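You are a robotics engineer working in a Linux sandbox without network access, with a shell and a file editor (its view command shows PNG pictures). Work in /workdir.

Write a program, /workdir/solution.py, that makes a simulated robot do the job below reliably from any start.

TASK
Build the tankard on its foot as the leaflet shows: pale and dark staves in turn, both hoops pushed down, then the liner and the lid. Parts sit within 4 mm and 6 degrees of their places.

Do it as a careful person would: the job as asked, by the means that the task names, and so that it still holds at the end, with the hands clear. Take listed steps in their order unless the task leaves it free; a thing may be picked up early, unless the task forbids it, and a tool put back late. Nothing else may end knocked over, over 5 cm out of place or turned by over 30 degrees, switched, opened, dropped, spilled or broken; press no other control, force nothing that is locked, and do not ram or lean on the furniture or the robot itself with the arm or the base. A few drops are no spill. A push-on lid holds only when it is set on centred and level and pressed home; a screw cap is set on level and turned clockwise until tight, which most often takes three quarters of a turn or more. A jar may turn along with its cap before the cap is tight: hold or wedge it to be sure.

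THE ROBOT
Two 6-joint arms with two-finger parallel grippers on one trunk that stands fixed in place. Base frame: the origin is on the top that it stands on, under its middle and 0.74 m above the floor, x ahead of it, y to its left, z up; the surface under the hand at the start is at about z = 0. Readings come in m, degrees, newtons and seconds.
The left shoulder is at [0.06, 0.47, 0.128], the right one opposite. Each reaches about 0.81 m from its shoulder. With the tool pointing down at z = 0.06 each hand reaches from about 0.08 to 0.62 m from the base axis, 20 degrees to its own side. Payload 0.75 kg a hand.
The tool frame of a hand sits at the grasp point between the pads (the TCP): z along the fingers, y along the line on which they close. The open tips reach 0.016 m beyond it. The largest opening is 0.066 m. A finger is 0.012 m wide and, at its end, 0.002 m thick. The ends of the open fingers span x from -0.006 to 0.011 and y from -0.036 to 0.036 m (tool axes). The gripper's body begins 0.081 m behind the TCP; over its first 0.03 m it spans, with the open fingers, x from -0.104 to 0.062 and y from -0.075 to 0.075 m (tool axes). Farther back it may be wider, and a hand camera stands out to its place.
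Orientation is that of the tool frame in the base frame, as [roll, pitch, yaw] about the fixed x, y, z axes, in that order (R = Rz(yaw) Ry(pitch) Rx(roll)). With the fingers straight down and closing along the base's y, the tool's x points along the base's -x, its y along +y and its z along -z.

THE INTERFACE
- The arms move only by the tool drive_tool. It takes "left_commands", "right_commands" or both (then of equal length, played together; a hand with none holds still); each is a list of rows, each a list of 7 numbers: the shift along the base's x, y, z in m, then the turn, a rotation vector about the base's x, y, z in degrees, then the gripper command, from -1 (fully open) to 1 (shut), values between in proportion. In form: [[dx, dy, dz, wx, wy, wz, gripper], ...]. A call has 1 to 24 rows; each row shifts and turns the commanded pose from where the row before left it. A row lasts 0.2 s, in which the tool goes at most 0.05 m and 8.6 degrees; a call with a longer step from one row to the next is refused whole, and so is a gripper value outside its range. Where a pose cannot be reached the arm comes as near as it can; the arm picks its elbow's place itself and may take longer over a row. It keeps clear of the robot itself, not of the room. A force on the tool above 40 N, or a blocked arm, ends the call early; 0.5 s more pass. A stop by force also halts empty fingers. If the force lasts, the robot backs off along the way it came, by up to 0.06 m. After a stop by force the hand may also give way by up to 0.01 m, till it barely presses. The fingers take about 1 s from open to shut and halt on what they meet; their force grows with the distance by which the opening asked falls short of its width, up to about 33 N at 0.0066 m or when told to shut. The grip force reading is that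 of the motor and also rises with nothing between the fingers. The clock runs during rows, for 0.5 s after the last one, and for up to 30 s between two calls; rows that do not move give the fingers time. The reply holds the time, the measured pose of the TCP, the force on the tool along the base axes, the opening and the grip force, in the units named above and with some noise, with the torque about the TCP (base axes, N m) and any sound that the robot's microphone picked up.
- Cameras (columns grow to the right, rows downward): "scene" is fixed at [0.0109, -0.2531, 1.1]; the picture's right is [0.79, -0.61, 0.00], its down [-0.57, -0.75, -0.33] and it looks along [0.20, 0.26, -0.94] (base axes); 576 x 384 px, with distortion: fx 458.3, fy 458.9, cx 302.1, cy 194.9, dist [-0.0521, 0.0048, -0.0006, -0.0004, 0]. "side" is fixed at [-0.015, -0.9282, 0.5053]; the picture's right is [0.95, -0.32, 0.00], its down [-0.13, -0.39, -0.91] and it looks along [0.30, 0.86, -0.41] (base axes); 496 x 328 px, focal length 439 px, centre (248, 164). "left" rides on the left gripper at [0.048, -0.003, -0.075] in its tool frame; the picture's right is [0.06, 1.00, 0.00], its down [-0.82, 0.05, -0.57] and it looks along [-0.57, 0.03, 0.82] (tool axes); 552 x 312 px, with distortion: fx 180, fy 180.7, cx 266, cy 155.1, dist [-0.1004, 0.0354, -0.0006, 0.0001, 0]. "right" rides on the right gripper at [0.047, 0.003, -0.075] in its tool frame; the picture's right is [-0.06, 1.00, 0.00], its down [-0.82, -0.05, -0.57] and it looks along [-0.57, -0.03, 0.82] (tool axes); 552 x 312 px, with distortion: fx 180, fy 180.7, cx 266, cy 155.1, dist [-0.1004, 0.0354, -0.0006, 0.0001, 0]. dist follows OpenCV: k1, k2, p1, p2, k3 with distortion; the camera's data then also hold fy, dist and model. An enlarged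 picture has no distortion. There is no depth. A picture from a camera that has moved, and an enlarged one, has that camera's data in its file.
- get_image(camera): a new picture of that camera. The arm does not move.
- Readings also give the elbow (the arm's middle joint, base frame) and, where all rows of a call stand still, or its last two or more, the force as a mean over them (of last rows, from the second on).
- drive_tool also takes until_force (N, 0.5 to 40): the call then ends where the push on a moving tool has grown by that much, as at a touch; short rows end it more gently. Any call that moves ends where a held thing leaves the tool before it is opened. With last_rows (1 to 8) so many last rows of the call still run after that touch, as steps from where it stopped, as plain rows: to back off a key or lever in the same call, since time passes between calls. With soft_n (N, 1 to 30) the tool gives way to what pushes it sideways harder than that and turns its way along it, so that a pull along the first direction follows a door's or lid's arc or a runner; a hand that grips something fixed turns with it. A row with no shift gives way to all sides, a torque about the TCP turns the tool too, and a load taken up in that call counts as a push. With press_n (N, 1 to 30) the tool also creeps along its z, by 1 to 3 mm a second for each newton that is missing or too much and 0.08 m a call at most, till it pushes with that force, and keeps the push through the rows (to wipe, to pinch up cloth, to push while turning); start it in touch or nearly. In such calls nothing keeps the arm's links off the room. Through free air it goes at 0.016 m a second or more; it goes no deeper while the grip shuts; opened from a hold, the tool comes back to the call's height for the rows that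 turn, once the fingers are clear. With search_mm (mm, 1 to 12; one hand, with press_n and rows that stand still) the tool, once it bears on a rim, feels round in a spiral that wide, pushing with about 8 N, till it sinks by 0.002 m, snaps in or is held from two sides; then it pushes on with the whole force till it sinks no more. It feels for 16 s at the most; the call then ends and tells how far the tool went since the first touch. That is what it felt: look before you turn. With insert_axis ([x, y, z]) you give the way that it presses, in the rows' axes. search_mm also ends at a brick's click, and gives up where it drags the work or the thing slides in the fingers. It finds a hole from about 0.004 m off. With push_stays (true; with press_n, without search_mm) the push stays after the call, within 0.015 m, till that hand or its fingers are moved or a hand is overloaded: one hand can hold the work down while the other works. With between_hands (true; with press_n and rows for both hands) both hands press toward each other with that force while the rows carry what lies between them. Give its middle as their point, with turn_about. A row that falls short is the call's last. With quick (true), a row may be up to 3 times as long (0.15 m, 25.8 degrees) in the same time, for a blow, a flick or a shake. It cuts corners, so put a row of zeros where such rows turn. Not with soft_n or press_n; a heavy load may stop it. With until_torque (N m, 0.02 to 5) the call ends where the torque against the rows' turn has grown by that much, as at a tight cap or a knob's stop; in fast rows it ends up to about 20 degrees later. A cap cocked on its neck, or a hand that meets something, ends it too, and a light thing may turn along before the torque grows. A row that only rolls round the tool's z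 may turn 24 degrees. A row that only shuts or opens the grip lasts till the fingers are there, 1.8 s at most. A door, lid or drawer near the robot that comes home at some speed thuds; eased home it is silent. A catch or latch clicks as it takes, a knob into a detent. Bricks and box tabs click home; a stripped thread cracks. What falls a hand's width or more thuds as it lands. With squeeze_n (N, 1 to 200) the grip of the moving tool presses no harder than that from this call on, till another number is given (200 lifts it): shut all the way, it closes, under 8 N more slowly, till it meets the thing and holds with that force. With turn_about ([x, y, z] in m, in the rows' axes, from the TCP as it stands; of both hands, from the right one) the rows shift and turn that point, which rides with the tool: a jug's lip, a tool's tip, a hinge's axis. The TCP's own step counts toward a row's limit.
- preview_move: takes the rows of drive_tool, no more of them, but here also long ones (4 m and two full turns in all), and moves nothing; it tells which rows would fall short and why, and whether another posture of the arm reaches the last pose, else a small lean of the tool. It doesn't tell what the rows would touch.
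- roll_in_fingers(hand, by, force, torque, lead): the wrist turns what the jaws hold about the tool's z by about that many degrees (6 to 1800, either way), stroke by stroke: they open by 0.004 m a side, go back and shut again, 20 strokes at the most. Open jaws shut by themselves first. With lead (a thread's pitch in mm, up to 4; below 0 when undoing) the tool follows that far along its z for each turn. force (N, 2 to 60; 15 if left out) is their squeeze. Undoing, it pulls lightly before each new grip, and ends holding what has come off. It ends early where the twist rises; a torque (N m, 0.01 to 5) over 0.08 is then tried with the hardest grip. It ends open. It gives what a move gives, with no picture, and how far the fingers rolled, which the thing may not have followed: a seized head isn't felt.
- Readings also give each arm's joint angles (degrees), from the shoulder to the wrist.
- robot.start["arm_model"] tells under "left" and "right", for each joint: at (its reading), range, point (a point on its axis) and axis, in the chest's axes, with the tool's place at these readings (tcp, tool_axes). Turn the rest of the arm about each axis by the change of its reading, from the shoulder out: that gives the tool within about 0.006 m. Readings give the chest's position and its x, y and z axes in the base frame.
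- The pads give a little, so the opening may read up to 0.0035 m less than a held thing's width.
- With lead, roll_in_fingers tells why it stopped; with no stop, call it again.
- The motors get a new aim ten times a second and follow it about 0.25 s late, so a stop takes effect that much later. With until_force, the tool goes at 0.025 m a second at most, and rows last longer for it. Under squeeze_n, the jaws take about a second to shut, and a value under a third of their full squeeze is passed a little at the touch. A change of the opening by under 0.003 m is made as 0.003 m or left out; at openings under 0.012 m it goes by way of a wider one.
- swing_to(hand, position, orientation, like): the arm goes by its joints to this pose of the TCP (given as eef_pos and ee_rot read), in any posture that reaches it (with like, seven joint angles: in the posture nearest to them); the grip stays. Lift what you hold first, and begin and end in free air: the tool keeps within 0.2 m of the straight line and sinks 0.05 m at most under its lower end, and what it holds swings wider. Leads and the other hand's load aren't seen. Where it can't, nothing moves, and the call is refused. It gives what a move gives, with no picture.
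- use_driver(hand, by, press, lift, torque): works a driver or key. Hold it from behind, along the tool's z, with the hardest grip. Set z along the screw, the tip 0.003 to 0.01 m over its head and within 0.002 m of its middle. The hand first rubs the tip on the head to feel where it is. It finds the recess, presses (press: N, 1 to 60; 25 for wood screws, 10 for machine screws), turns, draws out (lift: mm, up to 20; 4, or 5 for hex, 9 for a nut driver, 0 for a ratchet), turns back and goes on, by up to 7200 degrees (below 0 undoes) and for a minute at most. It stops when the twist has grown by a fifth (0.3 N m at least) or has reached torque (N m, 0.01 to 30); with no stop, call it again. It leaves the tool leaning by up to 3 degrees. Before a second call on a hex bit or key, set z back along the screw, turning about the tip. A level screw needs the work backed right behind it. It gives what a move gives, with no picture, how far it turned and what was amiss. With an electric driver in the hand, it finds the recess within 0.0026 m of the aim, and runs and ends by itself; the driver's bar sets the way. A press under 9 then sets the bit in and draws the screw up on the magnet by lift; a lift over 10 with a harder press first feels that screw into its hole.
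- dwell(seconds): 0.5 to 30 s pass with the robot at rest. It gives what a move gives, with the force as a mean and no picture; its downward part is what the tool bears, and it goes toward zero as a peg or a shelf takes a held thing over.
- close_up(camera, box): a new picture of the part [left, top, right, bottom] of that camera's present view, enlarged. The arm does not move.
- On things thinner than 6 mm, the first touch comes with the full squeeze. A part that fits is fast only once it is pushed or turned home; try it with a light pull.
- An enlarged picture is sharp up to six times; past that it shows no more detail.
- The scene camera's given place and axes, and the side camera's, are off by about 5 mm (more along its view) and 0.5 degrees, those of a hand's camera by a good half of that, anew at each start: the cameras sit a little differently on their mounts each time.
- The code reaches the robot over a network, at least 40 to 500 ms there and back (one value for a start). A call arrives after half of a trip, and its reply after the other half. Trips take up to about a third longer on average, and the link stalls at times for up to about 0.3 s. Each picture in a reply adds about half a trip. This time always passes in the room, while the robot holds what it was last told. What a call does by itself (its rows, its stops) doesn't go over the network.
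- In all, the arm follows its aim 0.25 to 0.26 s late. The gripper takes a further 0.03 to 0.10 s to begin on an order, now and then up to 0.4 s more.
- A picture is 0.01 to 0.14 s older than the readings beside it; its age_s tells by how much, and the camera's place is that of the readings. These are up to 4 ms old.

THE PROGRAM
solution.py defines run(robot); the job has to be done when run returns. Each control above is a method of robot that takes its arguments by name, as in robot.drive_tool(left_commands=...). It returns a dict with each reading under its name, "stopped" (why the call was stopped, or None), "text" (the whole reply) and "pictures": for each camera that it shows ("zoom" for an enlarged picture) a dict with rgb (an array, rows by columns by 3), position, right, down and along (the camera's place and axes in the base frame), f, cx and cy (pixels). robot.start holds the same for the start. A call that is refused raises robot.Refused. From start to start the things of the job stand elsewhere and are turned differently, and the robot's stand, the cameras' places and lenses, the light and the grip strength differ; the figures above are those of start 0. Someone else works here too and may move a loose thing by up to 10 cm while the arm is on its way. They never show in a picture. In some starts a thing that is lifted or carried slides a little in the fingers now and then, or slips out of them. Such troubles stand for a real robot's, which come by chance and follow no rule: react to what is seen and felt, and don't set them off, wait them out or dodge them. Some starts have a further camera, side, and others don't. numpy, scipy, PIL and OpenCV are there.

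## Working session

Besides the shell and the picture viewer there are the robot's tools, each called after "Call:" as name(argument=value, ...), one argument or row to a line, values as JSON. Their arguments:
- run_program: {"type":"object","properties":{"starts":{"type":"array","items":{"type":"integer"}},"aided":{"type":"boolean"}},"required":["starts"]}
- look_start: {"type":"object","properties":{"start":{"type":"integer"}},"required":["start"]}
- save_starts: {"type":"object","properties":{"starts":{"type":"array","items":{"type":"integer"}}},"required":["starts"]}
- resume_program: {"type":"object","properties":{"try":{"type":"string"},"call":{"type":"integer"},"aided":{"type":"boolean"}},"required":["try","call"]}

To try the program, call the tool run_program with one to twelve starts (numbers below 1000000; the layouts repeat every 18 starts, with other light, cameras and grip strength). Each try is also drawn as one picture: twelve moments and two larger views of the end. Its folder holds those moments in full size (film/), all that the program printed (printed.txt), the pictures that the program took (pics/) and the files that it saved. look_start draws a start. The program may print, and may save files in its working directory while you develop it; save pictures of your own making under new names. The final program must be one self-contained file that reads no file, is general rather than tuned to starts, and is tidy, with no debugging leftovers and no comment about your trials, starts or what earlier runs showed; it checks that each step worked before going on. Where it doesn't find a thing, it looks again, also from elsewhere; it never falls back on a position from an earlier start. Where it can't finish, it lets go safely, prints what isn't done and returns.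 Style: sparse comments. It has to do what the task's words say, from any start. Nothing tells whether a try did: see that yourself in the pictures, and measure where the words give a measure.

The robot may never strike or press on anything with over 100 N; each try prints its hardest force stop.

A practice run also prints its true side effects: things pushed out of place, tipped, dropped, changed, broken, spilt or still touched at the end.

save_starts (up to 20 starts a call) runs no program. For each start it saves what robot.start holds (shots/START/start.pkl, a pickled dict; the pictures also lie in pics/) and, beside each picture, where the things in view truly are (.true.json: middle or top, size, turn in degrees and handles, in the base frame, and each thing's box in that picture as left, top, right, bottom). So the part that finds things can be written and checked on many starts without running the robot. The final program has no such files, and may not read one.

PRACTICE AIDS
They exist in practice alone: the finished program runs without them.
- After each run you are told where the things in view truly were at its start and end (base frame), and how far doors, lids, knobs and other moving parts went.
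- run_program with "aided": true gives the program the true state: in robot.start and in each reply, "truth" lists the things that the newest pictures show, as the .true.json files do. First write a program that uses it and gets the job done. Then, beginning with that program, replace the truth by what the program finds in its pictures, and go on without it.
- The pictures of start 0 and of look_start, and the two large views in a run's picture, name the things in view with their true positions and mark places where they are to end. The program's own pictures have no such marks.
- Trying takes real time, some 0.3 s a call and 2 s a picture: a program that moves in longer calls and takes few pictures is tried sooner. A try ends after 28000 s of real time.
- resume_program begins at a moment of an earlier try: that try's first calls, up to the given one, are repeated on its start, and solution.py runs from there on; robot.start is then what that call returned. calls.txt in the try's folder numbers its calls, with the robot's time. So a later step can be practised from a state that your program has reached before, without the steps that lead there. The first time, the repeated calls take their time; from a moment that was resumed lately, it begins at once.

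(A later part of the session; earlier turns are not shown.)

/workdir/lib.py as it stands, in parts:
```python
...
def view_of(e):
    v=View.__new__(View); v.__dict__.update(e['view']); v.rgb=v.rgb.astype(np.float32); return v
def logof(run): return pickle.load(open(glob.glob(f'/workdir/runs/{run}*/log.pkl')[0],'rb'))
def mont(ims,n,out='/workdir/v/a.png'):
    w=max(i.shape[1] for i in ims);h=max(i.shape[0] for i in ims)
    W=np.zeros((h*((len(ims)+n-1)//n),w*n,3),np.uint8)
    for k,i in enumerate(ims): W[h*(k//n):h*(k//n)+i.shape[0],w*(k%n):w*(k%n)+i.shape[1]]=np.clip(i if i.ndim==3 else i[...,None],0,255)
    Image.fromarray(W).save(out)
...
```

View /workdir/v/a.png

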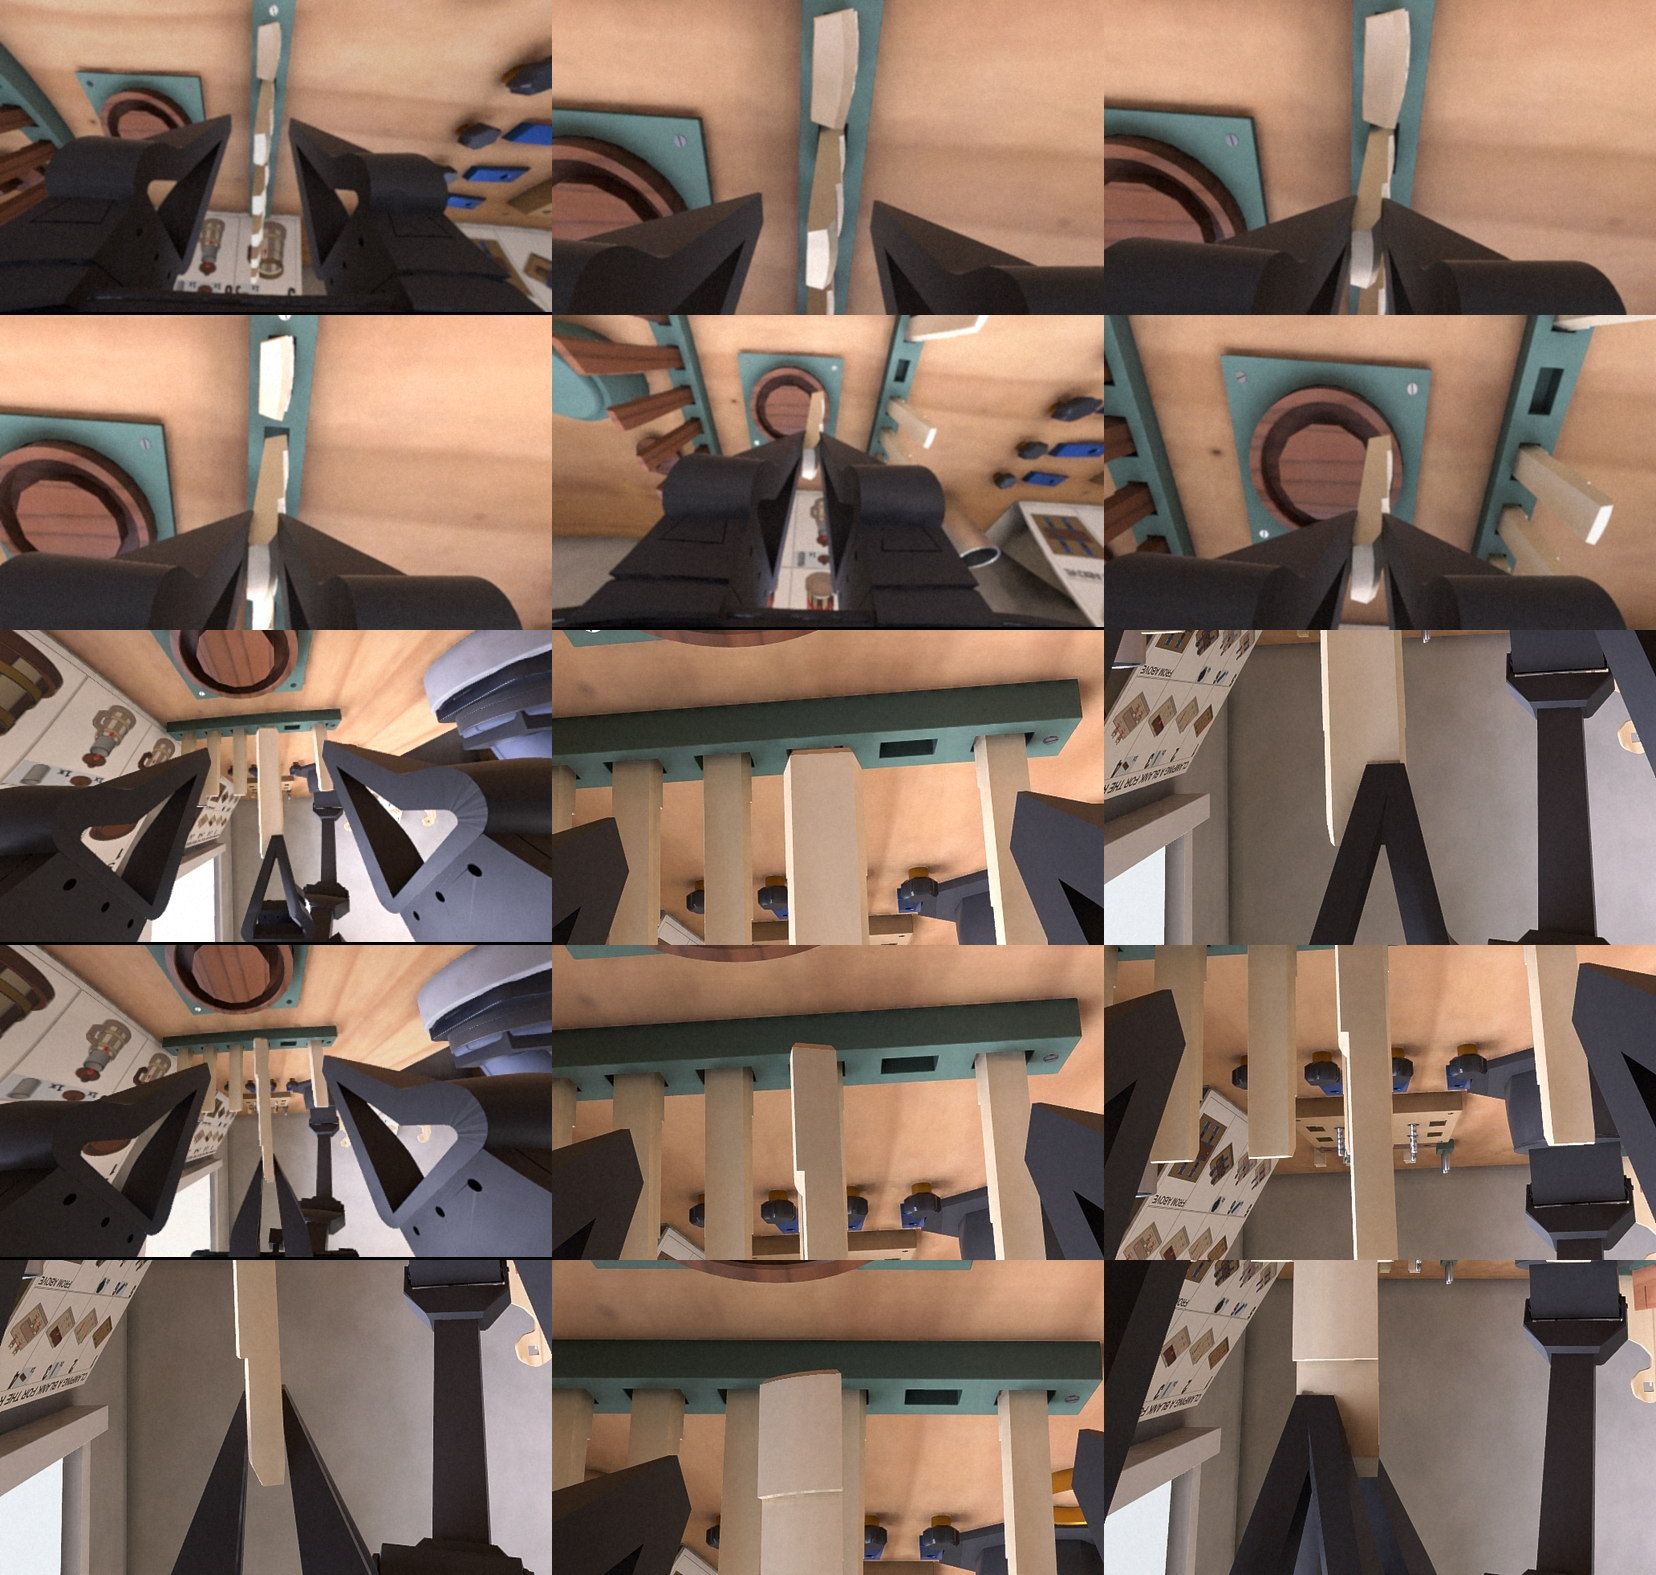

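```bash
cd /workdir; ls; wc -l src/*.py; cat src/a_math.py src/b_vision.py
```

```text
ba.pkl
ba.py
cal0.py
dev_tail.py
e1.py
exp_head.py
fing.py
fr.py
fr2.py
kin.py
lib.py
logpics.py
mk.sh
mont.py
pics
runs
shots
solution.py
src
start0
t1.py
v
vis.py
  102 src/a_math.py
  144 src/b_vision.py
   76 src/c_jig.py
  251 src/d_arm.py
  573 total
"""Builds the stave tankard on its foot with two arms.

All planning is done in the frame of the jig (origin on the bench under the
middle of the foot). The hand cameras measure where each hand truly is by
fitting the jig's edges, and a filter turns that into a calibration of the arm.
"""
import itertools

import cv2
import numpy as np
from scipy.ndimage import gaussian_filter1d
from scipy.spatial.transform import Rotation

rad = np.radians
deg = np.degrees
norm = np.linalg.norm
UP = np.array([0.0, 0.0, 1.0])
DOWN = np.diag([-1.0, 1.0, -1.0])


class Trouble(Exception):
    """A step did not work."""


# ---------------------------------------------------------------- geometry

def turn(v):
    return cv2.Rodrigues(np.asarray(v, float))[0]


def turn_of(R):
    v = 0.5 * np.array([R[2, 1] - R[1, 2], R[0, 2] - R[2, 0], R[1, 0] - R[0, 1]])
    s, c = norm(v), 0.5 * (np.trace(R) - 1)
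    if c < -0.9:
        return Rotation.from_matrix(R).as_rotvec()
    return v * (np.arctan2(s, c) / s if s > 1e-9 else 1.0)


def rx(a):
    c, s = np.cos(a), np.sin(a)
    return np.array([[1, 0, 0], [0, c, -s], [0, s, c]])


def ry(a):
    c, s = np.cos(a), np.sin(a)
    return np.array([[c, 0, s], [0, 1, 0], [-s, 0, c]])


def rz(a):
    c, s = np.cos(a), np.sin(a)
    return np.array([[c, -s, 0], [s, c, 0], [0, 0, 1]])


def pose(p=(0, 0, 0), R=np.eye(3)):
    T = np.eye(4)
    T[:3, :3], T[:3, 3] = R, p
    return T


def inv(T):
    return pose(-T[:3, :3].T @ T[:3, 3], T[:3, :3].T)


def apply(T, P):
    return np.asarray(P, float) @ T[:3, :3].T + T[:3, 3]


def twist(x):
    return pose(x[:3], turn(x[3:]))


def twist_of(T):
    return np.r_[T[:3, 3], turn_of(T[:3, :3])]


def moved(T, d):
    return pose(T[:3, 3] + d, T[:3, :3])


def raised(T, dz):
    return moved(T, UP * dz)


def unit(v):
    v = np.asarray(v, float)
    return v / (norm(v, axis=-1, keepdims=True) + 1e-12)


def wrap(a):
    return (a + np.pi) % (2 * np.pi) - np.pi


def polar(r, a, z=0.0):
    return np.array([r * np.cos(a), r * np.sin(a), z])


def lean(T):
    return np.arccos(np.clip(T[2, 2], -1, 1))


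def heading(T):
    return np.arctan2(T[1, 0], T[0, 0])


# ------------------------------------------------------------------ vision

class View:
    """One picture with its lens. Points are given in the camera's frame."""

    def __init__(self, picture):
        self.rgb = np.asarray(picture["rgb"]).astype(np.float32)
        self.f = np.array([picture["f"], picture.get("fy", picture["f"])], float)
        self.c = np.array([picture["cx"], picture["cy"]], float) - 0.5
        self.dist = np.asarray(picture.get("dist", np.zeros(5)), float)
        self.size = np.array(self.rgb.shape[1::-1])
        u, _, v = np.linalg.svd(np.array([picture[k] for k in ("right", "down", "along")]).T)
        self.told = pose(picture["position"], u @ v)

    def pixels(self, X):
        xy = X[..., :2] / np.maximum(X[..., 2:], 1e-3)
        if self.dist.any():
            xy = np.clip(xy, -3, 3)
            x, y = xy[..., 0], xy[..., 1]
            k1, k2, p1, p2 = self.dist[:4]
            r = x * x + y * y
            k = 1 + k1 * r + k2 * r * r
            xy = np.stack([x * k + 2 * p1 * x * y + p2 * (r + 2 * x * x),
                           y * k + p1 * (r + 2 * y * y) + 2 * p2 * x * y], -1)
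        return xy * self.f + self.c

    def shows(self, X, border=3):
        uv = self.pixels(X)
        return (X[..., 2] > 0.02) & np.all((uv > border) & (uv < self.size - 1 - border), -1)

    def colours(self, uv, image=None):
        uv = np.clip(uv, -5, 5000).astype(np.float32)
        flat = uv.reshape(-1, uv.shape[-2], 2)
        out = cv2.remap(self.rgb if image is None else image, flat[..., 0], flat[..., 1],
                        cv2.INTER_LINEAR, borderMode=cv2.BORDER_REPLICATE)
        return out.reshape(uv.shape[:-1] + out.shape[2:])


def greenness(rgb):
    return (rgb[..., 1] - rgb[..., 0]) / (rgb[..., 1] + rgb[..., 0] + 20)


# What changes across an edge, from its inner side to its outer side.
ANY, GREEN_INSIDE, GREEN_OUTSIDE, DARK_INSIDE, DARK_OUTSIDE = range(5)
CONTRAST = np.array([[0, 0, 0], [1, -1, 0], [-1, 1, 0], [1, 0, 0], [-1, 0, 0]], np.float32)


def line(a, b, n, kind=ANY):
    """Edge samples, as rows of point, direction and kind; the inside lies to the left."""
    a, b = np.asarray(a, float), np.asarray(b, float)
    s = (np.arange(n)[:, None] + 0.5) / n
    return np.c_[a + s * (b - a), np.tile(unit(b - a), (n, 1)), np.full(n, kind)]


def circle(r, z, n, kind=ANY):
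    a = np.arange(n) * 2 * np.pi / n
    c, s = np.cos(a), np.sin(a)
    return np.c_[r * c, r * s, np.full(n, z), -s, c, np.zeros(n), np.full(n, kind)]


def placed(T, edges):
    return np.c_[apply(T, edges[:, :3]), edges[:, 3:6] @ T[:3, :3].T, edges[:, 6]]


def hidden(P, eye, boxes):
    """Which points lie behind one of the boxes (pose, low corner, high corner)."""
    out = np.zeros(len(P), bool)
    for T, low, high in boxes:
        back = inv(T)
        e = apply(back, eye)
        d = apply(back, P) - e
        d[np.abs(d) < 1e-9] = 1e-9
        a, b = (low - e) / d, (high - e) / d
        enter, leave = np.minimum(a, b).max(1), np.maximum(a, b).min(1)
        out |= (enter < leave) & (enter < 1) & (leave > 0)
    return out


def find_edges(view, T, edges, reach):
    """Looks across each model edge for the nearest strong one in the picture."""
    X = apply(T, edges[:, :3])
    uv = view.pixels(X)
    along = unit(view.pixels(X + 1e-4 * edges[:, 3:6] @ T[:3, :3].T) - uv)
    across = np.c_[-along[:, 1], along[:, 0]]
    s = np.arange(-reach - 3, reach + 3.01, 0.5)
    spots = uv[:, None] + s[:, None] * across[:, None]
    strip = sum(view.colours(spots + o * along[:, None]) for o in (-1, 0, 1)) / 3
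    slope = 2 * gaussian_filter1d(strip, 1.5, axis=1, order=1)
    kind = edges[:, 6].astype(int)
    power = np.where((kind == ANY)[:, None], norm(slope, axis=2) / 1.5, (slope * CONTRAST[kind][:, None]).sum(2))
    peak = np.zeros_like(power)
    peak[:, 6:-6] = power[:, 6:-6] * (power[:, 6:-6] >= np.maximum(power[:, 5:-7], power[:, 7:-5]))
    green = greenness(strip) > 0.025
    peak *= np.where((kind == GREEN_INSIDE)[:, None], np.roll(green, 5, 1), True)
    peak *= np.where((kind == GREEN_OUTSIDE)[:, None], np.roll(green, -5, 1), True)
    k = (np.sqrt(np.maximum(peak, 0)) * np.exp(-0.5 * (s / reach) ** 2)).argmax(1).clip(1, len(s) - 2)
    i = np.arange(len(k))
    a, b, c = power[i, k - 1], power[i, k], power[i, k + 1]
    offset = s[k] + 0.25 * np.clip((a - c) / np.minimum(a - 2 * b + c, -1e-6), -1, 1)
    return uv + offset[:, None] * across, across, peak[i, k] > 3.0


class Fit:
    """Pose T of a thing in the camera's frame, fitted to its edges.

    model(eye) gives the edges that can be seen from eye. spread is the prior's
    covariance, or its six standard deviations, in the thing's own frame.
    """

    def __init__(self, views, model, T, spread, reaches, start=None):
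        spread = np.asarray(spread, float)
        prior = np.linalg.inv(np.diag(spread ** 2) if spread.ndim == 1 else spread)
        x = np.zeros(6) if start is None else twist_of(inv(T) @ start)
        self.T, self.cov = T @ twist(x), np.linalg.inv(prior)
        self.count, self.share, self.info = 0, 0.0, np.zeros((6, 6))
        for reach in reaches:
            edges = model(inv(self.T)[:3, 3])
            found, total = [], 0
            for view in views:
                seen = edges[view.shows(apply(self.T, edges[:, :3]))]
                if len(seen):
                    uv, across, ok = find_edges(view, self.T, seen, reach)
                    found.append((view, seen[ok, :3], uv[ok], across[ok]))
                    total += len(seen)
            if not sum(len(f[1]) for f in found):
                self.count, self.share = 0, 0.0
                return

            def misses(y):
                M = T @ twist(y)
                return np.concatenate([((v.pixels(apply(M, P)) - uv) * n).sum(1) for v, P, uv, n in found])

            for scale in np.maximum(0.35, reach * np.array([0.4, 0.25, 0.15, 0.12])):
                r = misses(x)
                J = np.stack([(misses(x + d) - r) / 1e-5 for d in np.eye(6) * 1e-5], 1)
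                w = 1 / (1 + (r / scale / 2) ** 2) ** 2 / (1.5 * scale) ** 2
                self.info = J.T @ (J * w[:, None])
                x = x - np.linalg.solve(self.info + prior, J.T @ (w * r) + prior @ x)
            self.T, self.cov = T @ twist(x), np.linalg.inv(self.info + prior)
            self.count = int((np.abs(misses(x)) < 0.8).sum())
            self.share = self.count / total
        self.x = x
```

```bash
cd /workdir; cat src/c_jig.py src/d_arm.py
```

```text
# ----------------------------------------------------------------- the jig

PLATE_HALF, PLATE_TOP = 0.0698, 0.0067
RACK_Y, RACK_HALF, RACK_TOP = 0.1447, (0.1475, 0.0181), 0.018
FOOT_RADIUS, RIM_RADIUS, RIM_TOP = 0.0559, 0.0481, 0.0228
BOSS_RADIUS, BOSS_TOP = 0.03436, 0.0235


def block_outline(middle, half, top, eye, pitch):
    corners = np.array([[-1, -1], [1, -1], [1, 1], [-1, 1]]) * half + middle
    out = []
    for a, b in zip(corners, np.roll(corners, -1, 0)):
        faces_eye = (b - a)[1] * (eye[0] - a[0]) - (b - a)[0] * (eye[1] - a[1]) > 0
        z = 0.0 if faces_eye else top
        out.append(line([*a, z], [*b, z], int(norm(b - a) / pitch), GREEN_INSIDE))
    return np.vstack(out)


def jig_edges(eye, boxes=()):
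    rim = circle(FOOT_RADIUS, RIM_TOP, 60, GREEN_OUTSIDE)
    side = line([BOSS_RADIUS, -0.007, BOSS_TOP], [BOSS_RADIUS, 0.007, BOSS_TOP], 4, DARK_OUTSIDE)
    edges = np.vstack(
        [block_outline([0, 0], PLATE_HALF, PLATE_TOP, eye, 0.005),
         rim[(rim[:, :2] * (eye[:2] - rim[:, :2])).sum(1) < -0.0003],
         circle(RIM_RADIUS, RIM_TOP, 48, DARK_INSIDE)]
        + [block_outline([0, y], RACK_HALF, RACK_TOP, eye, 0.005) for y in (RACK_Y, -RACK_Y)]
        + [placed(pose(R=rz(rad(30 * k))), side) for k in range(12)])
    return edges[~hidden(edges[:, :3], eye, boxes)]


def jig_patches(margin):
    """Points on the jig's green tops, and points on what is not green beside them."""
    x, y = [g.ravel() for g in np.mgrid[-0.2:0.201:0.008, -0.2:0.201:0.008]]
    rack = np.maximum(np.abs(x) - RACK_HALF[0], np.abs(np.abs(y) - RACK_Y) - RACK_HALF[1])
    plate = np.maximum(np.maximum(np.abs(x), np.abs(y)) - PLATE_HALF, FOOT_RADIUS - np.hypot(x, y))
    gap = np.minimum(rack, plate)
    P = np.c_[x, y, np.where(rack < plate, RACK_TOP, PLATE_TOP)]
    return P[gap < -0.001], P[(gap > 0.005) & (gap < margin)]


def jig_scores(view, poses):
    """How well the green in the picture matches the jig at each of these poses in the camera's frame."""
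    green = cv2.GaussianBlur(np.clip(greenness(view.rgb) / 0.05, 0, 1), (0, 0), 1.5)
    inside, outside = jig_patches(0.02)
    P = np.vstack([inside, outside])
    weight = np.r_[np.full(len(inside), 1 / len(inside)), np.full(len(outside), -1 / len(outside))]
    out = []
    for chunk in np.array_split(np.array(poses), len(poses) // 200 + 1):
        X = P @ chunk[:, :3, :3].transpose(0, 2, 1) + chunk[:, None, :3, 3]
        out.append((view.colours(view.pixels(X), green) * view.shows(X, 0)) @ weight)
    return np.concatenate(out)


def find_jig(view):
    """The jig's pose in the base frame from a picture, and how well it matched."""
    to_camera = inv(view.told)
    best = np.array([0.33, 0.0, 0.0])
    for span, step in (((0.2, 0.2, 0.2), (0.016, 0.016, 0.1)), ((0.016, 0.016, 0.06), (0.004, 0.004, 0.02))):
        grid = best + np.array(list(itertools.product(*[np.arange(-a, a + 1e-6, d) for a, d in zip(span, step)])))
        scores = jig_scores(view, [to_camera @ pose([x, y, 0], rz(a)) for x, y, a in grid])
        best = grid[scores.argmax()]
    return pose([best[0], best[1], 0], rz(best[2])), scores.max()


# The fingertips' outline in the tool's frame.
TIP_Z, TIP_X, OPEN = 0.016, 0.0035, 0.066


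def finger_edges(eye):
    near, far, w = 0.0085, -0.0014, OPEN / 2
    one = np.vstack([line([far, w, TIP_Z], [near, w, TIP_Z], 8, DARK_INSIDE),
                     line([far - 0.0037, w, -0.006], [far - 0.0003, w, 0.014], 10, DARK_INSIDE),
                     line([near, w + 0.0032, 0.015], [near, w + 0.0185, 0.002], 10, DARK_INSIDE)])
    return np.vstack([one * [1, 1, 1, -1, -1, -1, 1], one * [1, -1, 1, 1, -1, 1, 1]])


# ---------------------------------------------------------------- the arms

JOINTS = [0, 1, 3, 4, 5, 6]
ROW_SHIFT, ROW_TURN = 0.04, rad(8)


class Arm:
    """One arm: its kinematics, its calibration against the jig and its moves."""

    def __init__(self, robot, side):
        self.robot, self.side = robot, side
        model = robot.start["arm_model"][side]
        point = np.array(model["point"]) + robot.start["chest position"]
        self.shoulder = point[1]
        self.upper, self.fore = norm(point[3] - point[1]), norm(point[5] - point[3])
        self.hand = norm(np.array(model["tcp"]) + robot.start["chest position"] - point[5])
        self.crook = np.arccos((point[3] - point[1])[2] / self.upper) * np.sign(model["at"][1] + 11) - rad(model["at"][1])
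        sense = np.sign(model["axis"][0][2])
        self.sense = np.array([sense, 1, 1, sense, 1, sense])
        self.limits = np.sort(rad(np.array(model["range"])[JOINTS]) * self.sense[:, None], 1)
        self.read(robot.start)
        self.mount = inv(self.told) @ View(robot.start["pictures"][side]).told
        # How far the command must lead each joint for it to move up, or down.
        self.lead = rad([[0.13, -0.25, 0.1, 0.12, 0.22, 0.15], [-0.13, -1.85, -0.6, -0.12, -0.22, -0.15]])
        self.command, self.grip = self.forward(self.q + self.lead.mean(0)), -1.0
        # Calibration: joint offsets, sag, the camera's seat and the base's place.
        self.jig = np.eye(4)
        self.state = np.zeros(21)
        self.cov = np.diag(np.r_[rad([2, 2, 2.5, 3, 3, 3]), rad([0.3, 0.5, 1.0]), [0.003] * 3, rad([0.4] * 3),
                                 [0.015, 0.015, 0.003], rad([0.4, 0.4, 1.5])] ** 2)
        self.fixed_at = None

    # -- kinematics

    def frames(self, q):
        base = rz(q[0])
        elbow = self.shoulder + base @ ry(q[1] + self.crook)[:, 2] * self.upper
        R = base @ ry(q[1] + q[2])
        wrist = elbow + R[:, 2] * self.fore
        R = R @ rz(q[3]) @ ry(q[4]) @ rz(q[5])
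        return elbow, wrist, pose(wrist + R[:, 2] * self.hand, R)

    def forward(self, q):
        return self.frames(q)[2]

    def stretch(self, T):
        return norm(T[:3, 3] - T[:3, 2] * self.hand - self.shoulder)

    def inverse(self, T):
        w = T[:3, 3] - T[:3, 2] * self.hand - self.shoulder
        d, a, b = norm(w), self.upper, self.fore
        bend = np.arccos(np.clip((d * d - a * a - b * b) / (2 * a * b), -1, 1))
        upper = np.arctan2(np.hypot(w[0], w[1]), w[2]) - np.arctan2(b * np.sin(bend), a + b * np.cos(bend))
        base = np.arctan2(w[1], w[0])
        R = (rz(base) @ ry(upper + bend)).T @ T[:3, :3]
        return np.array([base, upper - self.crook, bend + self.crook, np.arctan2(R[1, 2], R[0, 2]),
                         np.arccos(np.clip(R[2, 2], -1, 1)), np.arctan2(R[2, 1], -R[2, 0])])

    def offsets(self, q, state):
        fore = q[1] + q[2]
        wrist = np.sin(fore) * np.cos(q[4]) + np.cos(fore) * np.sin(q[4]) * np.cos(q[3])
        return state[:6] + [0, state[6] * (np.sin(q[1] + self.crook) + 0.6 * np.sin(fore)),
                            state[7] * np.sin(fore), 0, state[8] * wrist, 0]

    def tool_at(self, q, state=None):
        state = self.state if state is None else state
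        return twist(state[15:]) @ inv(self.jig) @ self.forward(q + self.offsets(q, state))

    def seat(self, state=None):
        return self.mount @ twist((self.state if state is None else state)[9:15])

    def tool(self):
        return self.tool_at(self.q)

    def camera(self):
        return self.tool() @ self.seat()

    def joints_for(self, T):
        """The readings at which the tool truly is at T, and how much room is left to the limits."""
        own = self.jig @ inv(twist(self.state[15:])) @ T
        q = self.inverse(own)
        q = q - self.offsets(q - self.state[:6], self.state)
        span = self.upper + self.fore
        spare = min(span - 0.002 - self.stretch(own), span - 0.002 - self.stretch(self.forward(q)),
                    0.15 * (np.minimum(q - self.limits[:, 0], self.limits[:, 1] - q).min() - rad(2)),
                    0.15 * (q[4] - rad(12)), 0.15 * (q[2] - self.crook - rad(6)))
        return q, spare

    # -- calibration

    def linearised(self, measure):
        T = measure(self.state)
        return T, np.stack([twist_of(inv(T) @ measure(self.state + d)) / 1e-5 for d in np.eye(21) * 1e-5], 1)

    def learn(self, H, fit, floor):
        noise = np.linalg.inv(fit.info + np.eye(6)) + np.diag(floor ** 2)
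        plain = np.linalg.solve(fit.info + np.eye(6), np.linalg.inv(fit.cov) @ fit.x)
        gain = self.cov @ H.T @ np.linalg.inv(H @ self.cov @ H.T + noise)
        self.state = self.state + gain @ plain
        self.cov = self.cov - gain @ H @ self.cov

    def seat_camera(self):
        """Finds how the camera sits on the open hand from the fingertips in its picture."""
        view = self.look()
        T, H = self.linearised(lambda s: inv(self.seat(s)))
        spread = [0.003] * 3 + [rad(0.3)] * 3
        starts = [T @ pose(d) for d in itertools.product((-0.003, 0, 0.003), repeat=3)]
        fit = max((Fit([view], finger_edges, T, spread, (4, 3, 2), s) for s in starts), key=lambda f: f.count)
        if fit.share > 0.6:
            self.learn(H, fit, np.r_[[0.0002] * 3, [rad(0.1)] * 3])
        return fit.share > 0.6

    def locate(self, views, boxes=()):
        """Corrects the calibration by the jig's edges in pictures taken from the present pose."""
        if self.fixed_at is not None:
            drift = rad(0.06) + min(0.005 * np.abs(self.q - self.fixed_at).max(), rad(0.3))
            self.cov[:6, :6] += np.eye(6) * drift ** 2
        for _ in range(1 if self.fixed_at is not None else 2):
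            T, H = self.linearised(lambda s: inv(self.tool_at(self.q, s) @ self.seat(s)))
            spread = H @ self.cov @ H.T
            model = lambda eye: jig_edges(eye, boxes)
            fit = Fit(views, model, T, spread, (6, 4, 2.5, 2))
            if fit.share < 0.55 or self.fixed_at is None:
                wide = spread + np.diag(np.r_[[0.004] * 3, [rad(0.7)] * 3] ** 2)
                draws = np.random.default_rng(0).multivariate_normal(np.zeros(6), wide, 1500)
                poses = [T @ twist(x) for x in draws]
                fits = [Fit(views, model, T, wide, (12, 8, 5, 3, 2), poses[i])
                        for i in np.argsort(-jig_scores(views[0], poses))[:5]]
                fit = max(fits + [fit], key=lambda f: f.count)
            if fit.count < 45 or fit.share < 0.3:
                return None
            before = self.cov
            self.learn(H, fit, np.r_[[0.00008] * 3, [rad(0.02)] * 3])
            if self.fixed_at is None:
                self.cov, self.fixed_at = before, self.q
        self.fixed_at = self.q
        return fit

    # -- pictures

    def look(self):
        return View(self.robot.get_image(camera=self.side)["pictures"][self.side])

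    def zoom(self, box):
        return View(self.robot.close_up(camera=self.side, box=[int(v) for v in box])["pictures"]["zoom"])

    # -- moves

    def read(self, reply):
        key = self.side + "_"
        self.told = pose(reply[key + "eef_pos"], Rotation.from_euler("xyz", reply[key + "ee_rot"], degrees=True).as_matrix())
        q = rad(np.array(reply[key + "joint angles"])[JOINTS]) * self.sense
        F = self.forward(q)
        J = np.stack([twist_of(inv(F) @ self.forward(q + d)) / 1e-5 for d in np.eye(6) * 1e-5], 1)
        w = np.array([25.0, 25.0, 25.0, 1, 1, 1])[:, None]
        miss = twist_of(inv(F) @ self.told)[:, None]
        self.q = q + np.linalg.solve((J * w).T @ (J * w) + np.eye(6), (J * w).T @ (miss * w))[:, 0]
        self.width = reply[key + "grip_width"]
        self.force = np.array(reply[key + "contact_force"])
        self.stopped = reply["stopped"]

    def aim(self):
        return self.inverse(self.command)

    def rows_to(self, T):
        shift, spin = T[:3, 3] - self.command[:3, 3], turn_of(T[:3, :3] @ self.command[:3, :3].T)
        n = max(1, int(np.ceil(max(norm(shift) / 0.048, norm(spin) / rad(8.4)))))
        self.command = T
        return [[*map(float, shift / n), *map(float, deg(spin) / n), self.grip]] * n

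    def send(self, rows, **options):
        for i in range(0, len(rows), 24):
            self.read(self.robot.drive_tool(**{self.side + "_commands": rows[i:i + 24]}, **options))
            if self.stopped:
                self.command = self.forward(self.q + self.lead.mean(0))
                return False
        return True

    def still(self, n=1):
        return [[0.0] * 6 + [self.grip]] * n

    def set_grip(self, width, wait=1, **options):
        self.grip = float(np.clip(1 - 2 * width / OPEN, -1, 1))
        return self.send(self.still(wait), **options)

    def rows_along(self, path):
        """Rows through joint readings, each joint's command leading it across its dead band."""
        rows, at, lead = [], self.q.copy(), self.aim() - self.q
        for q in path:
            go = np.abs(q - at) > rad([0.035, 0.05, 0.05, 0.08, 0.08, 0.15])
            lead = np.where(go, np.where(q > at, self.lead[0], self.lead[1]), lead)
            self.way = np.where(go, np.sign(q - at), 0)
            at = np.where(go, q, at)
            rows += self.rows_to(self.forward(at + lead))
        return rows

    def follow(self, path, free=True, rest=1, **options):
        start = self.q
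        done = self.send(self.rows_along(path) + self.still(rest), **options)
        if done and free:
            lag = self.aim() - self.q
            for j in np.nonzero(self.way)[0]:
                side = int(self.way[j] < 0)
                change = np.clip(lag[j] - self.lead[side, j], -rad(1), rad(1))
                if (self.q[j] - start[j]) * self.way[j] > rad(0.08) or change * self.way[j] > 0:
                    self.lead[side, j] += 0.4 * change
                    self.lead[1 - side, j] += 0.15 * change
        return done

    def settle(self, T, tolerance=0.0005, point=(0, 0, 0), tries=5):
        """Corrects the last millimetres, until the given point of the tool is within tolerance."""
        for k in range(tries + 1):
            now = self.tool()
            miss = norm(apply(now, point) - apply(T, point))
            if k == tries or (miss < tolerance and norm(turn_of(T[:3, :3].T @ now[:3, :3])) < rad(0.5) + 5 * tolerance):
                return miss
            goal = self.joints_for(T)[0]
            if not self.follow([goal + self.q - self.joints_for(now)[0]]):
                return miss

    def line(self, A, B, step=ROW_SHIFT):
        """Poses from A to B on a straight line, turning the way that the wrist allows."""
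        qa, qb = self.joints_for(A)[0], self.joints_for(B)[0]
        R = B[:3, :3] @ A[:3, :3].T
        yaw = np.arctan2(R[1, 0] - R[0, 1], R[0, 0] + R[1, 1])
        wanted = (qb - qa)[0] - (qb - qa)[5]
        yaw = wanted + wrap(yaw - wanted)
        swing = turn_of(rz(-yaw) @ R)
        shift = B[:3, 3] - A[:3, 3]
        n = max(1, int(np.ceil(max(norm(shift) / step, np.hypot(yaw, norm(swing)) / ROW_TURN))))
        return [pose(A[:3, 3] + s * shift, rz(s * yaw) @ turn(s * swing) @ A[:3, :3]) for s in np.arange(1, n + 1) / n]

    def through(self, poses, step=ROW_SHIFT):
        out = [self.tool()]
        for T in poses:
            out += self.line(out[-1], T, step)
        return out[1:]

    def go(self, *poses, step=ROW_SHIFT, **options):
        path = [self.joints_for(T) for T in self.through(poses, step)]
        if min(spare for _, spare in path) < -0.004:
            raise Trouble(f"the {self.side} arm cannot reach")
        return self.follow([q for q, _ in path], **options)

    def swing(self, T):
        """Goes to T by the joints, which needs free room all the way."""
        goal = self.joints_for(T)[0]
        n = max(1, int(np.ceil(max(np.abs(goal - self.q).max() / rad(7), norm(T[:3, 3] - self.tool()[:3, 3]) / ROW_SHIFT))))
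        return self.follow([self.q + s * (goal - self.q) for s in np.arange(1, n + 1) / n])
```

```bash
cd /workdir; cat mk.sh dev_tail.py e1.py lib.py; ls runs; ls runs/007_start16
```

```text
#!/bin/bash
# dev build: src + experiment file + logging tail
cd /workdir; cat src/*.py $1 dev_tail.py > solution.py; python3 -c "import ast;ast.parse(open('solution.py').read())"


# ---- dev logging
import pickle
LOG=[]
class Rec:
    def __init__(s,robot): s._r=robot; s.start=robot.start; s.Refused=robot.Refused; s.n=0; s.last=None
    def __getattr__(s,name):
        f=getattr(s._r,name)
        def g(**k):
            r=f(**k); s.n+=1
            if 'truth' in r and r.get('pictures'): s.truth=r['truth']
            if r.get('stopped'): note('STOP',name,r['stopped'])
            if 'left_eef_pos' in r:
                s.last=r
                ex=[l for l in r['text'].split('\n') if not l.startswith(('t:','left','right','chest'))]
                if ex: note('TEXT',ex)
            return r
        return g
REC=None; LINES=[]
def note(*a):
    with np.printoptions(precision=2,suppress=True,linewidth=200):
        LINES.append(f'[{REC.n if REC else 0}] '+' '.join(f'{x:.2f}' if isinstance(x,float) else str(x) for x in a))
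def keep(tag,view,**k):
    v=View.__new__(View); v.__dict__.update(view.__dict__); v.rgb=view.rgb.astype(np.uint8)
    LOG.append(dict(tag=tag,n=REC.n,view=v.__dict__,**k))
def run(robot):
    global REC
    REC=Rec(robot)
    try: main(REC)
    except Exception:
        import traceback; LINES.append(traceback.format_exc()); print(traceback.format_exc()[-600:])
    finally:
        open('log.txt','w').write('\n'.join(LINES)+'\n'); pickle.dump(LOG,open('log.pkl','wb'))

def face_grasp(side,tilt,depth=0.012):
    R=rz(rad(90*side))@DOWN@ry(rad(tilt))
    return pose(np.array([0.004,0,0.125-depth])-R@[TIP_X,0,0.006],R)
def setup(robot):
    A={h:Arm(robot,h) for h in ('left','right')}
    J,_=find_jig(View(robot.start['pictures']['scene']))
    for h,s in (('left',1),('right',-1)):
        a=A[h]; a.jig=J; note(a.seat_camera())
        for T in (pose([-0.06,s*0.13,0.2],DOWN),pose([-0.03,s*0.1,0.19],rz(rad(-s*60))@DOWN),pose([-0.08,s*0.13,0.19],rz(rad(-s*10))@DOWN@ry(rad(20)))):
            a.go(T); t0=a.tool(); f=a.locate([a.look()]); note(h,f.count,f.share,twist_of(inv(t0)@a.tool())*[1e3,1e3,1e3,57,57,57],deg(a.state[:6]))
        a.go(pose([-0.08,s*0.25,0.22],DOWN))
    return A['left'],A['right']
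def main(robot):
    L,R=setup(robot)
    S=pose([-0.0675,0.1382,0.004],rz(rad(90))); G=face_grasp(-1,0); T=S@G
    L.set_grip(0.035); L.go(raised(T,0.05)); note(L.settle(raised(T,0.05))*1e3); L.locate([L.look()])
    L.go(T,step=0.015); v=L.look(); L.locate([v]); note(L.settle(T)*1e3); keep('pre',L.look(),cam=L.camera()); keep('prez',L.zoom([170,20,362,178]),cam=L.camera())
    L.set_grip(0,wait=5); note('width',L.width*1e3,twist_of(inv(T)@L.tool())*1e3); keep('shut',L.zoom([170,20,362,178]),cam=L.camera())
    L.go(raised(T,0.04),step=0.015); keep('lift',L.zoom([170,20,362,178]),cam=L.camera())
    H=pose([-0.03,0.03,0.075],rz(rad(90)))
    L.go(raised(T,0.07),H@G); v=L.look(); L.locate([v]); keep('held',v,cam=L.camera()); keep('held',L.zoom([170,20,362,178]),cam=L.camera())
    Rr=rz(rad(90))@DOWN@ry(rad(-45))
    R.go(pose([-0.03,-0.2,0.22],Rr)); R.go(pose([-0.03,-0.03,0.14],Rr)); 
    for yaw in (90,45,0,-45,-80,135,180):
        L.go(pose(H[:3,3],rz(rad(yaw)))@G); L.locate([L.look()]); S=L.tool()@inv(G)
        v=R.look(); keep(f'side{yaw}',v,cam=R.camera(),S=S)
        for z in (0.012,0.05,0.108):
            u=v.pixels(apply(inv(R.camera())@S,[0.005,0,z])); keep(f'side{yaw}',R.zoom([u[0]-78,u[1]-44,u[0]+78,u[1]+44]),cam=R.camera(),S=S)
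    note(deg(L.lead),deg(R.lead))
import glob,pickle,sys
exec(''.join(open(f).read() for f in sorted(glob.glob('/workdir/src/*.py'))))
from PIL import Image
np.set_printoptions(precision=2,suppress=True,linewidth=200)
class Fake:
    def __init__(s,n): s.start=pickle.load(open(f'/workdir/shots/{n}/start.pkl','rb'))
def view_of(e):
    v=View.__new__(View); v.__dict__.update(e['view']); v.rgb=v.rgb.astype(np.float32); return v
def logof(run): return pickle.load(open(glob.glob(f'/workdir/runs/{run}*/log.pkl')[0],'rb'))
def mont(ims,n,out='/workdir/v/a.png'):
    w=max(i.shape[1] for i in ims);h=max(i.shape[0] for i in ims)
    W=np.zeros((h*((len(ims)+n-1)//n),w*n,3),np.uint8)
    for k,i in enumerate(ims): W[h*(k//n):h*(k//n)+i.shape[0],w*(k%n):w*(k%n)+i.shape[1]]=np.clip(i if i.ndim==3 else i[...,None],0,255)
    Image.fromarray(W).save(out)
def draw(v,T=None,P=None,k=1,im=None,col=(255,255,0)):
    if im is None: im=cv2.resize(v.rgb.astype(np.uint8),None,fx=k,fy=k,interpolation=cv2.INTER_CUBIC)
    if T is not None:
        X=apply(T,P[:,:3])
        for u in v.pixels(X)[v.shows(X,0)]:
            x,y=np.round((u+.5)*k-.5).astype(int); im[y:y+1+(k>1.5),x:x+1+(k>1.5)]=col
    return im
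def note(*a): pass
def keep(*a,**k): pass
002_start0
003_start8
004_start16
005_start16
006_start1
006_start16
007_start16
calls.txt
film
film.png
log.pkl
log.txt
pics
printed.txt
solution.py
```

```bash
cd /workdir; cat runs/007_start16/log.txt | cut -c1-250; cat > t2.py <<'E'
from lib import *
L=logof('007')
for i,e in enumerate(L): print(i,e['tag'],e['view']['f'])
mont([view_of(L[i]).rgb for i in (15,16,17,7,8,9,23,24,25)],3)
E
python3 t2.py
```

```text
[1] True
[3] left 273 0.61 [-14.29  -9.19   2.34  -1.78  -3.98  -1.52] [ 0.03  0.68 -0.35  4.29 -0.16 -1.26]
[5] left 341 0.71 [-0.36 -0.22 -1.1  -0.29  0.21 -0.16] [-0.39  0.24  0.1   4.54  0.06 -2.25]
[7] left 255 0.51 [ 0.87 -0.51  0.02 -0.14 -0.11 -0.17] [-0.64 -0.15  0.72  4.64 -0.33 -2.64]
[9] True
[11] right 294 0.63 [-11.06  -3.24   0.14  -1.04   2.11   0.83] [-1.12  0.16 -0.1   2.27  0.14 -0.18]
[13] right 331 0.70 [ 0.12  1.08 -0.08  0.23 -0.15 -0.01] [-0.67  0.17 -0.15  2.03  0.06  0.52]
[15] right 235 0.47 [ 0.29 -0.16  0.22  0.18 -0.07  0.18] [-0.43 -0.05  0.24  1.93 -0.19  0.98]
[19] 0.39
[27] 3.30
[30] width 7.80 [ 0.23 -2.33 -3.15  4.38 -8.05 -1.96]
[38] STOP drive_tool stopped in row 6 (left hand): the force on the tool passed its limit at 40 N (the readings are from after the stop) (hand on the other arm); the commanded pose is now the measured one
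[38] TEXT ['stops so far: 1, the hardest at 40 N', 'stopped in row 6 (left hand): the force on the tool passed its limit at 40 N (the readings are from after the stop) (hand on the other arm); the commanded pose is now the measured one']
[39] TEXT ['stops so far: 1, the hardest at 40 N']
[45] TEXT ['stops so far: 1, the hardest at 40 N']
[51] TEXT ['stops so far: 1, the hardest at 40 N']
[57] TEXT ['stops so far: 1, the hardest at 40 N']
[63] TEXT ['stops so far: 1, the hardest at 40 N']
[69] STOP drive_tool stopped in row 16 (left hand): the arm was blocked (hand on the other arm); the commanded pose is now the measured one
[69] TEXT ['stops so far: 2, the hardest at 40 N', 'stopped in row 16 (left hand): the arm was blocked (hand on the other arm); the commanded pose is now the measured one']
[75] TEXT ['stops so far: 2, the hardest at 40 N']
[80] [[-0.02 -0.35  1.03  0.14 -0.7   0.62]
 [-0.26 -2.25  0.43 -0.13 -1.05 -0.11]] [[ 0.03  0.01  0.01  0.51  0.44  0.06]
 [-0.36 -1.67 -0.73  0.02 -0.12 -0.53]]
0 pre [180.  180.7]
1 prez [338.8 338.8]
2 shut [338.8 338.8]
3 lift [338.8 338.8]
4 held [180.  180.7]
5 held [338.8 338.8]
6 side90 [180.  180.7]
7 side90 [612.4 612.4]
8 side90 [620.4 620.4]
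9 side90 [608.1 608.1]
10 side45 [180.  180.7]
11 side45 [612.4 612.4]
12 side45 [620.8 620.8]
13 side45 [608.1 608.1]
14 side0 [180.  180.7]
15 side0 [612.4 612.4]
16 side0 [620.8 620.8]
17 side0 [606.9 606.9]
18 side-45 [180.  180.7]
19 side-45 [610.4 610.4]
20 side-45 [619.6 619.6]
21 side-45 [608.9 608.9]
22 side-80 [180.  180.7]
23 side-80 [611.2 611.2]
24 side-80 [619.6 619.6]
25 side-80 [608.5 608.5]
26 side135 [180.  180.7]
27 side135 [604.2 604.2]
28 side135 [610.8 610.8]
29 side135 [599.6 599.6]
30 side180 [180.  180.7]
31 side180 [610.1 610.1]
32 side180 [618.8 618.8]
33 side180 [609.3 609.3]
```

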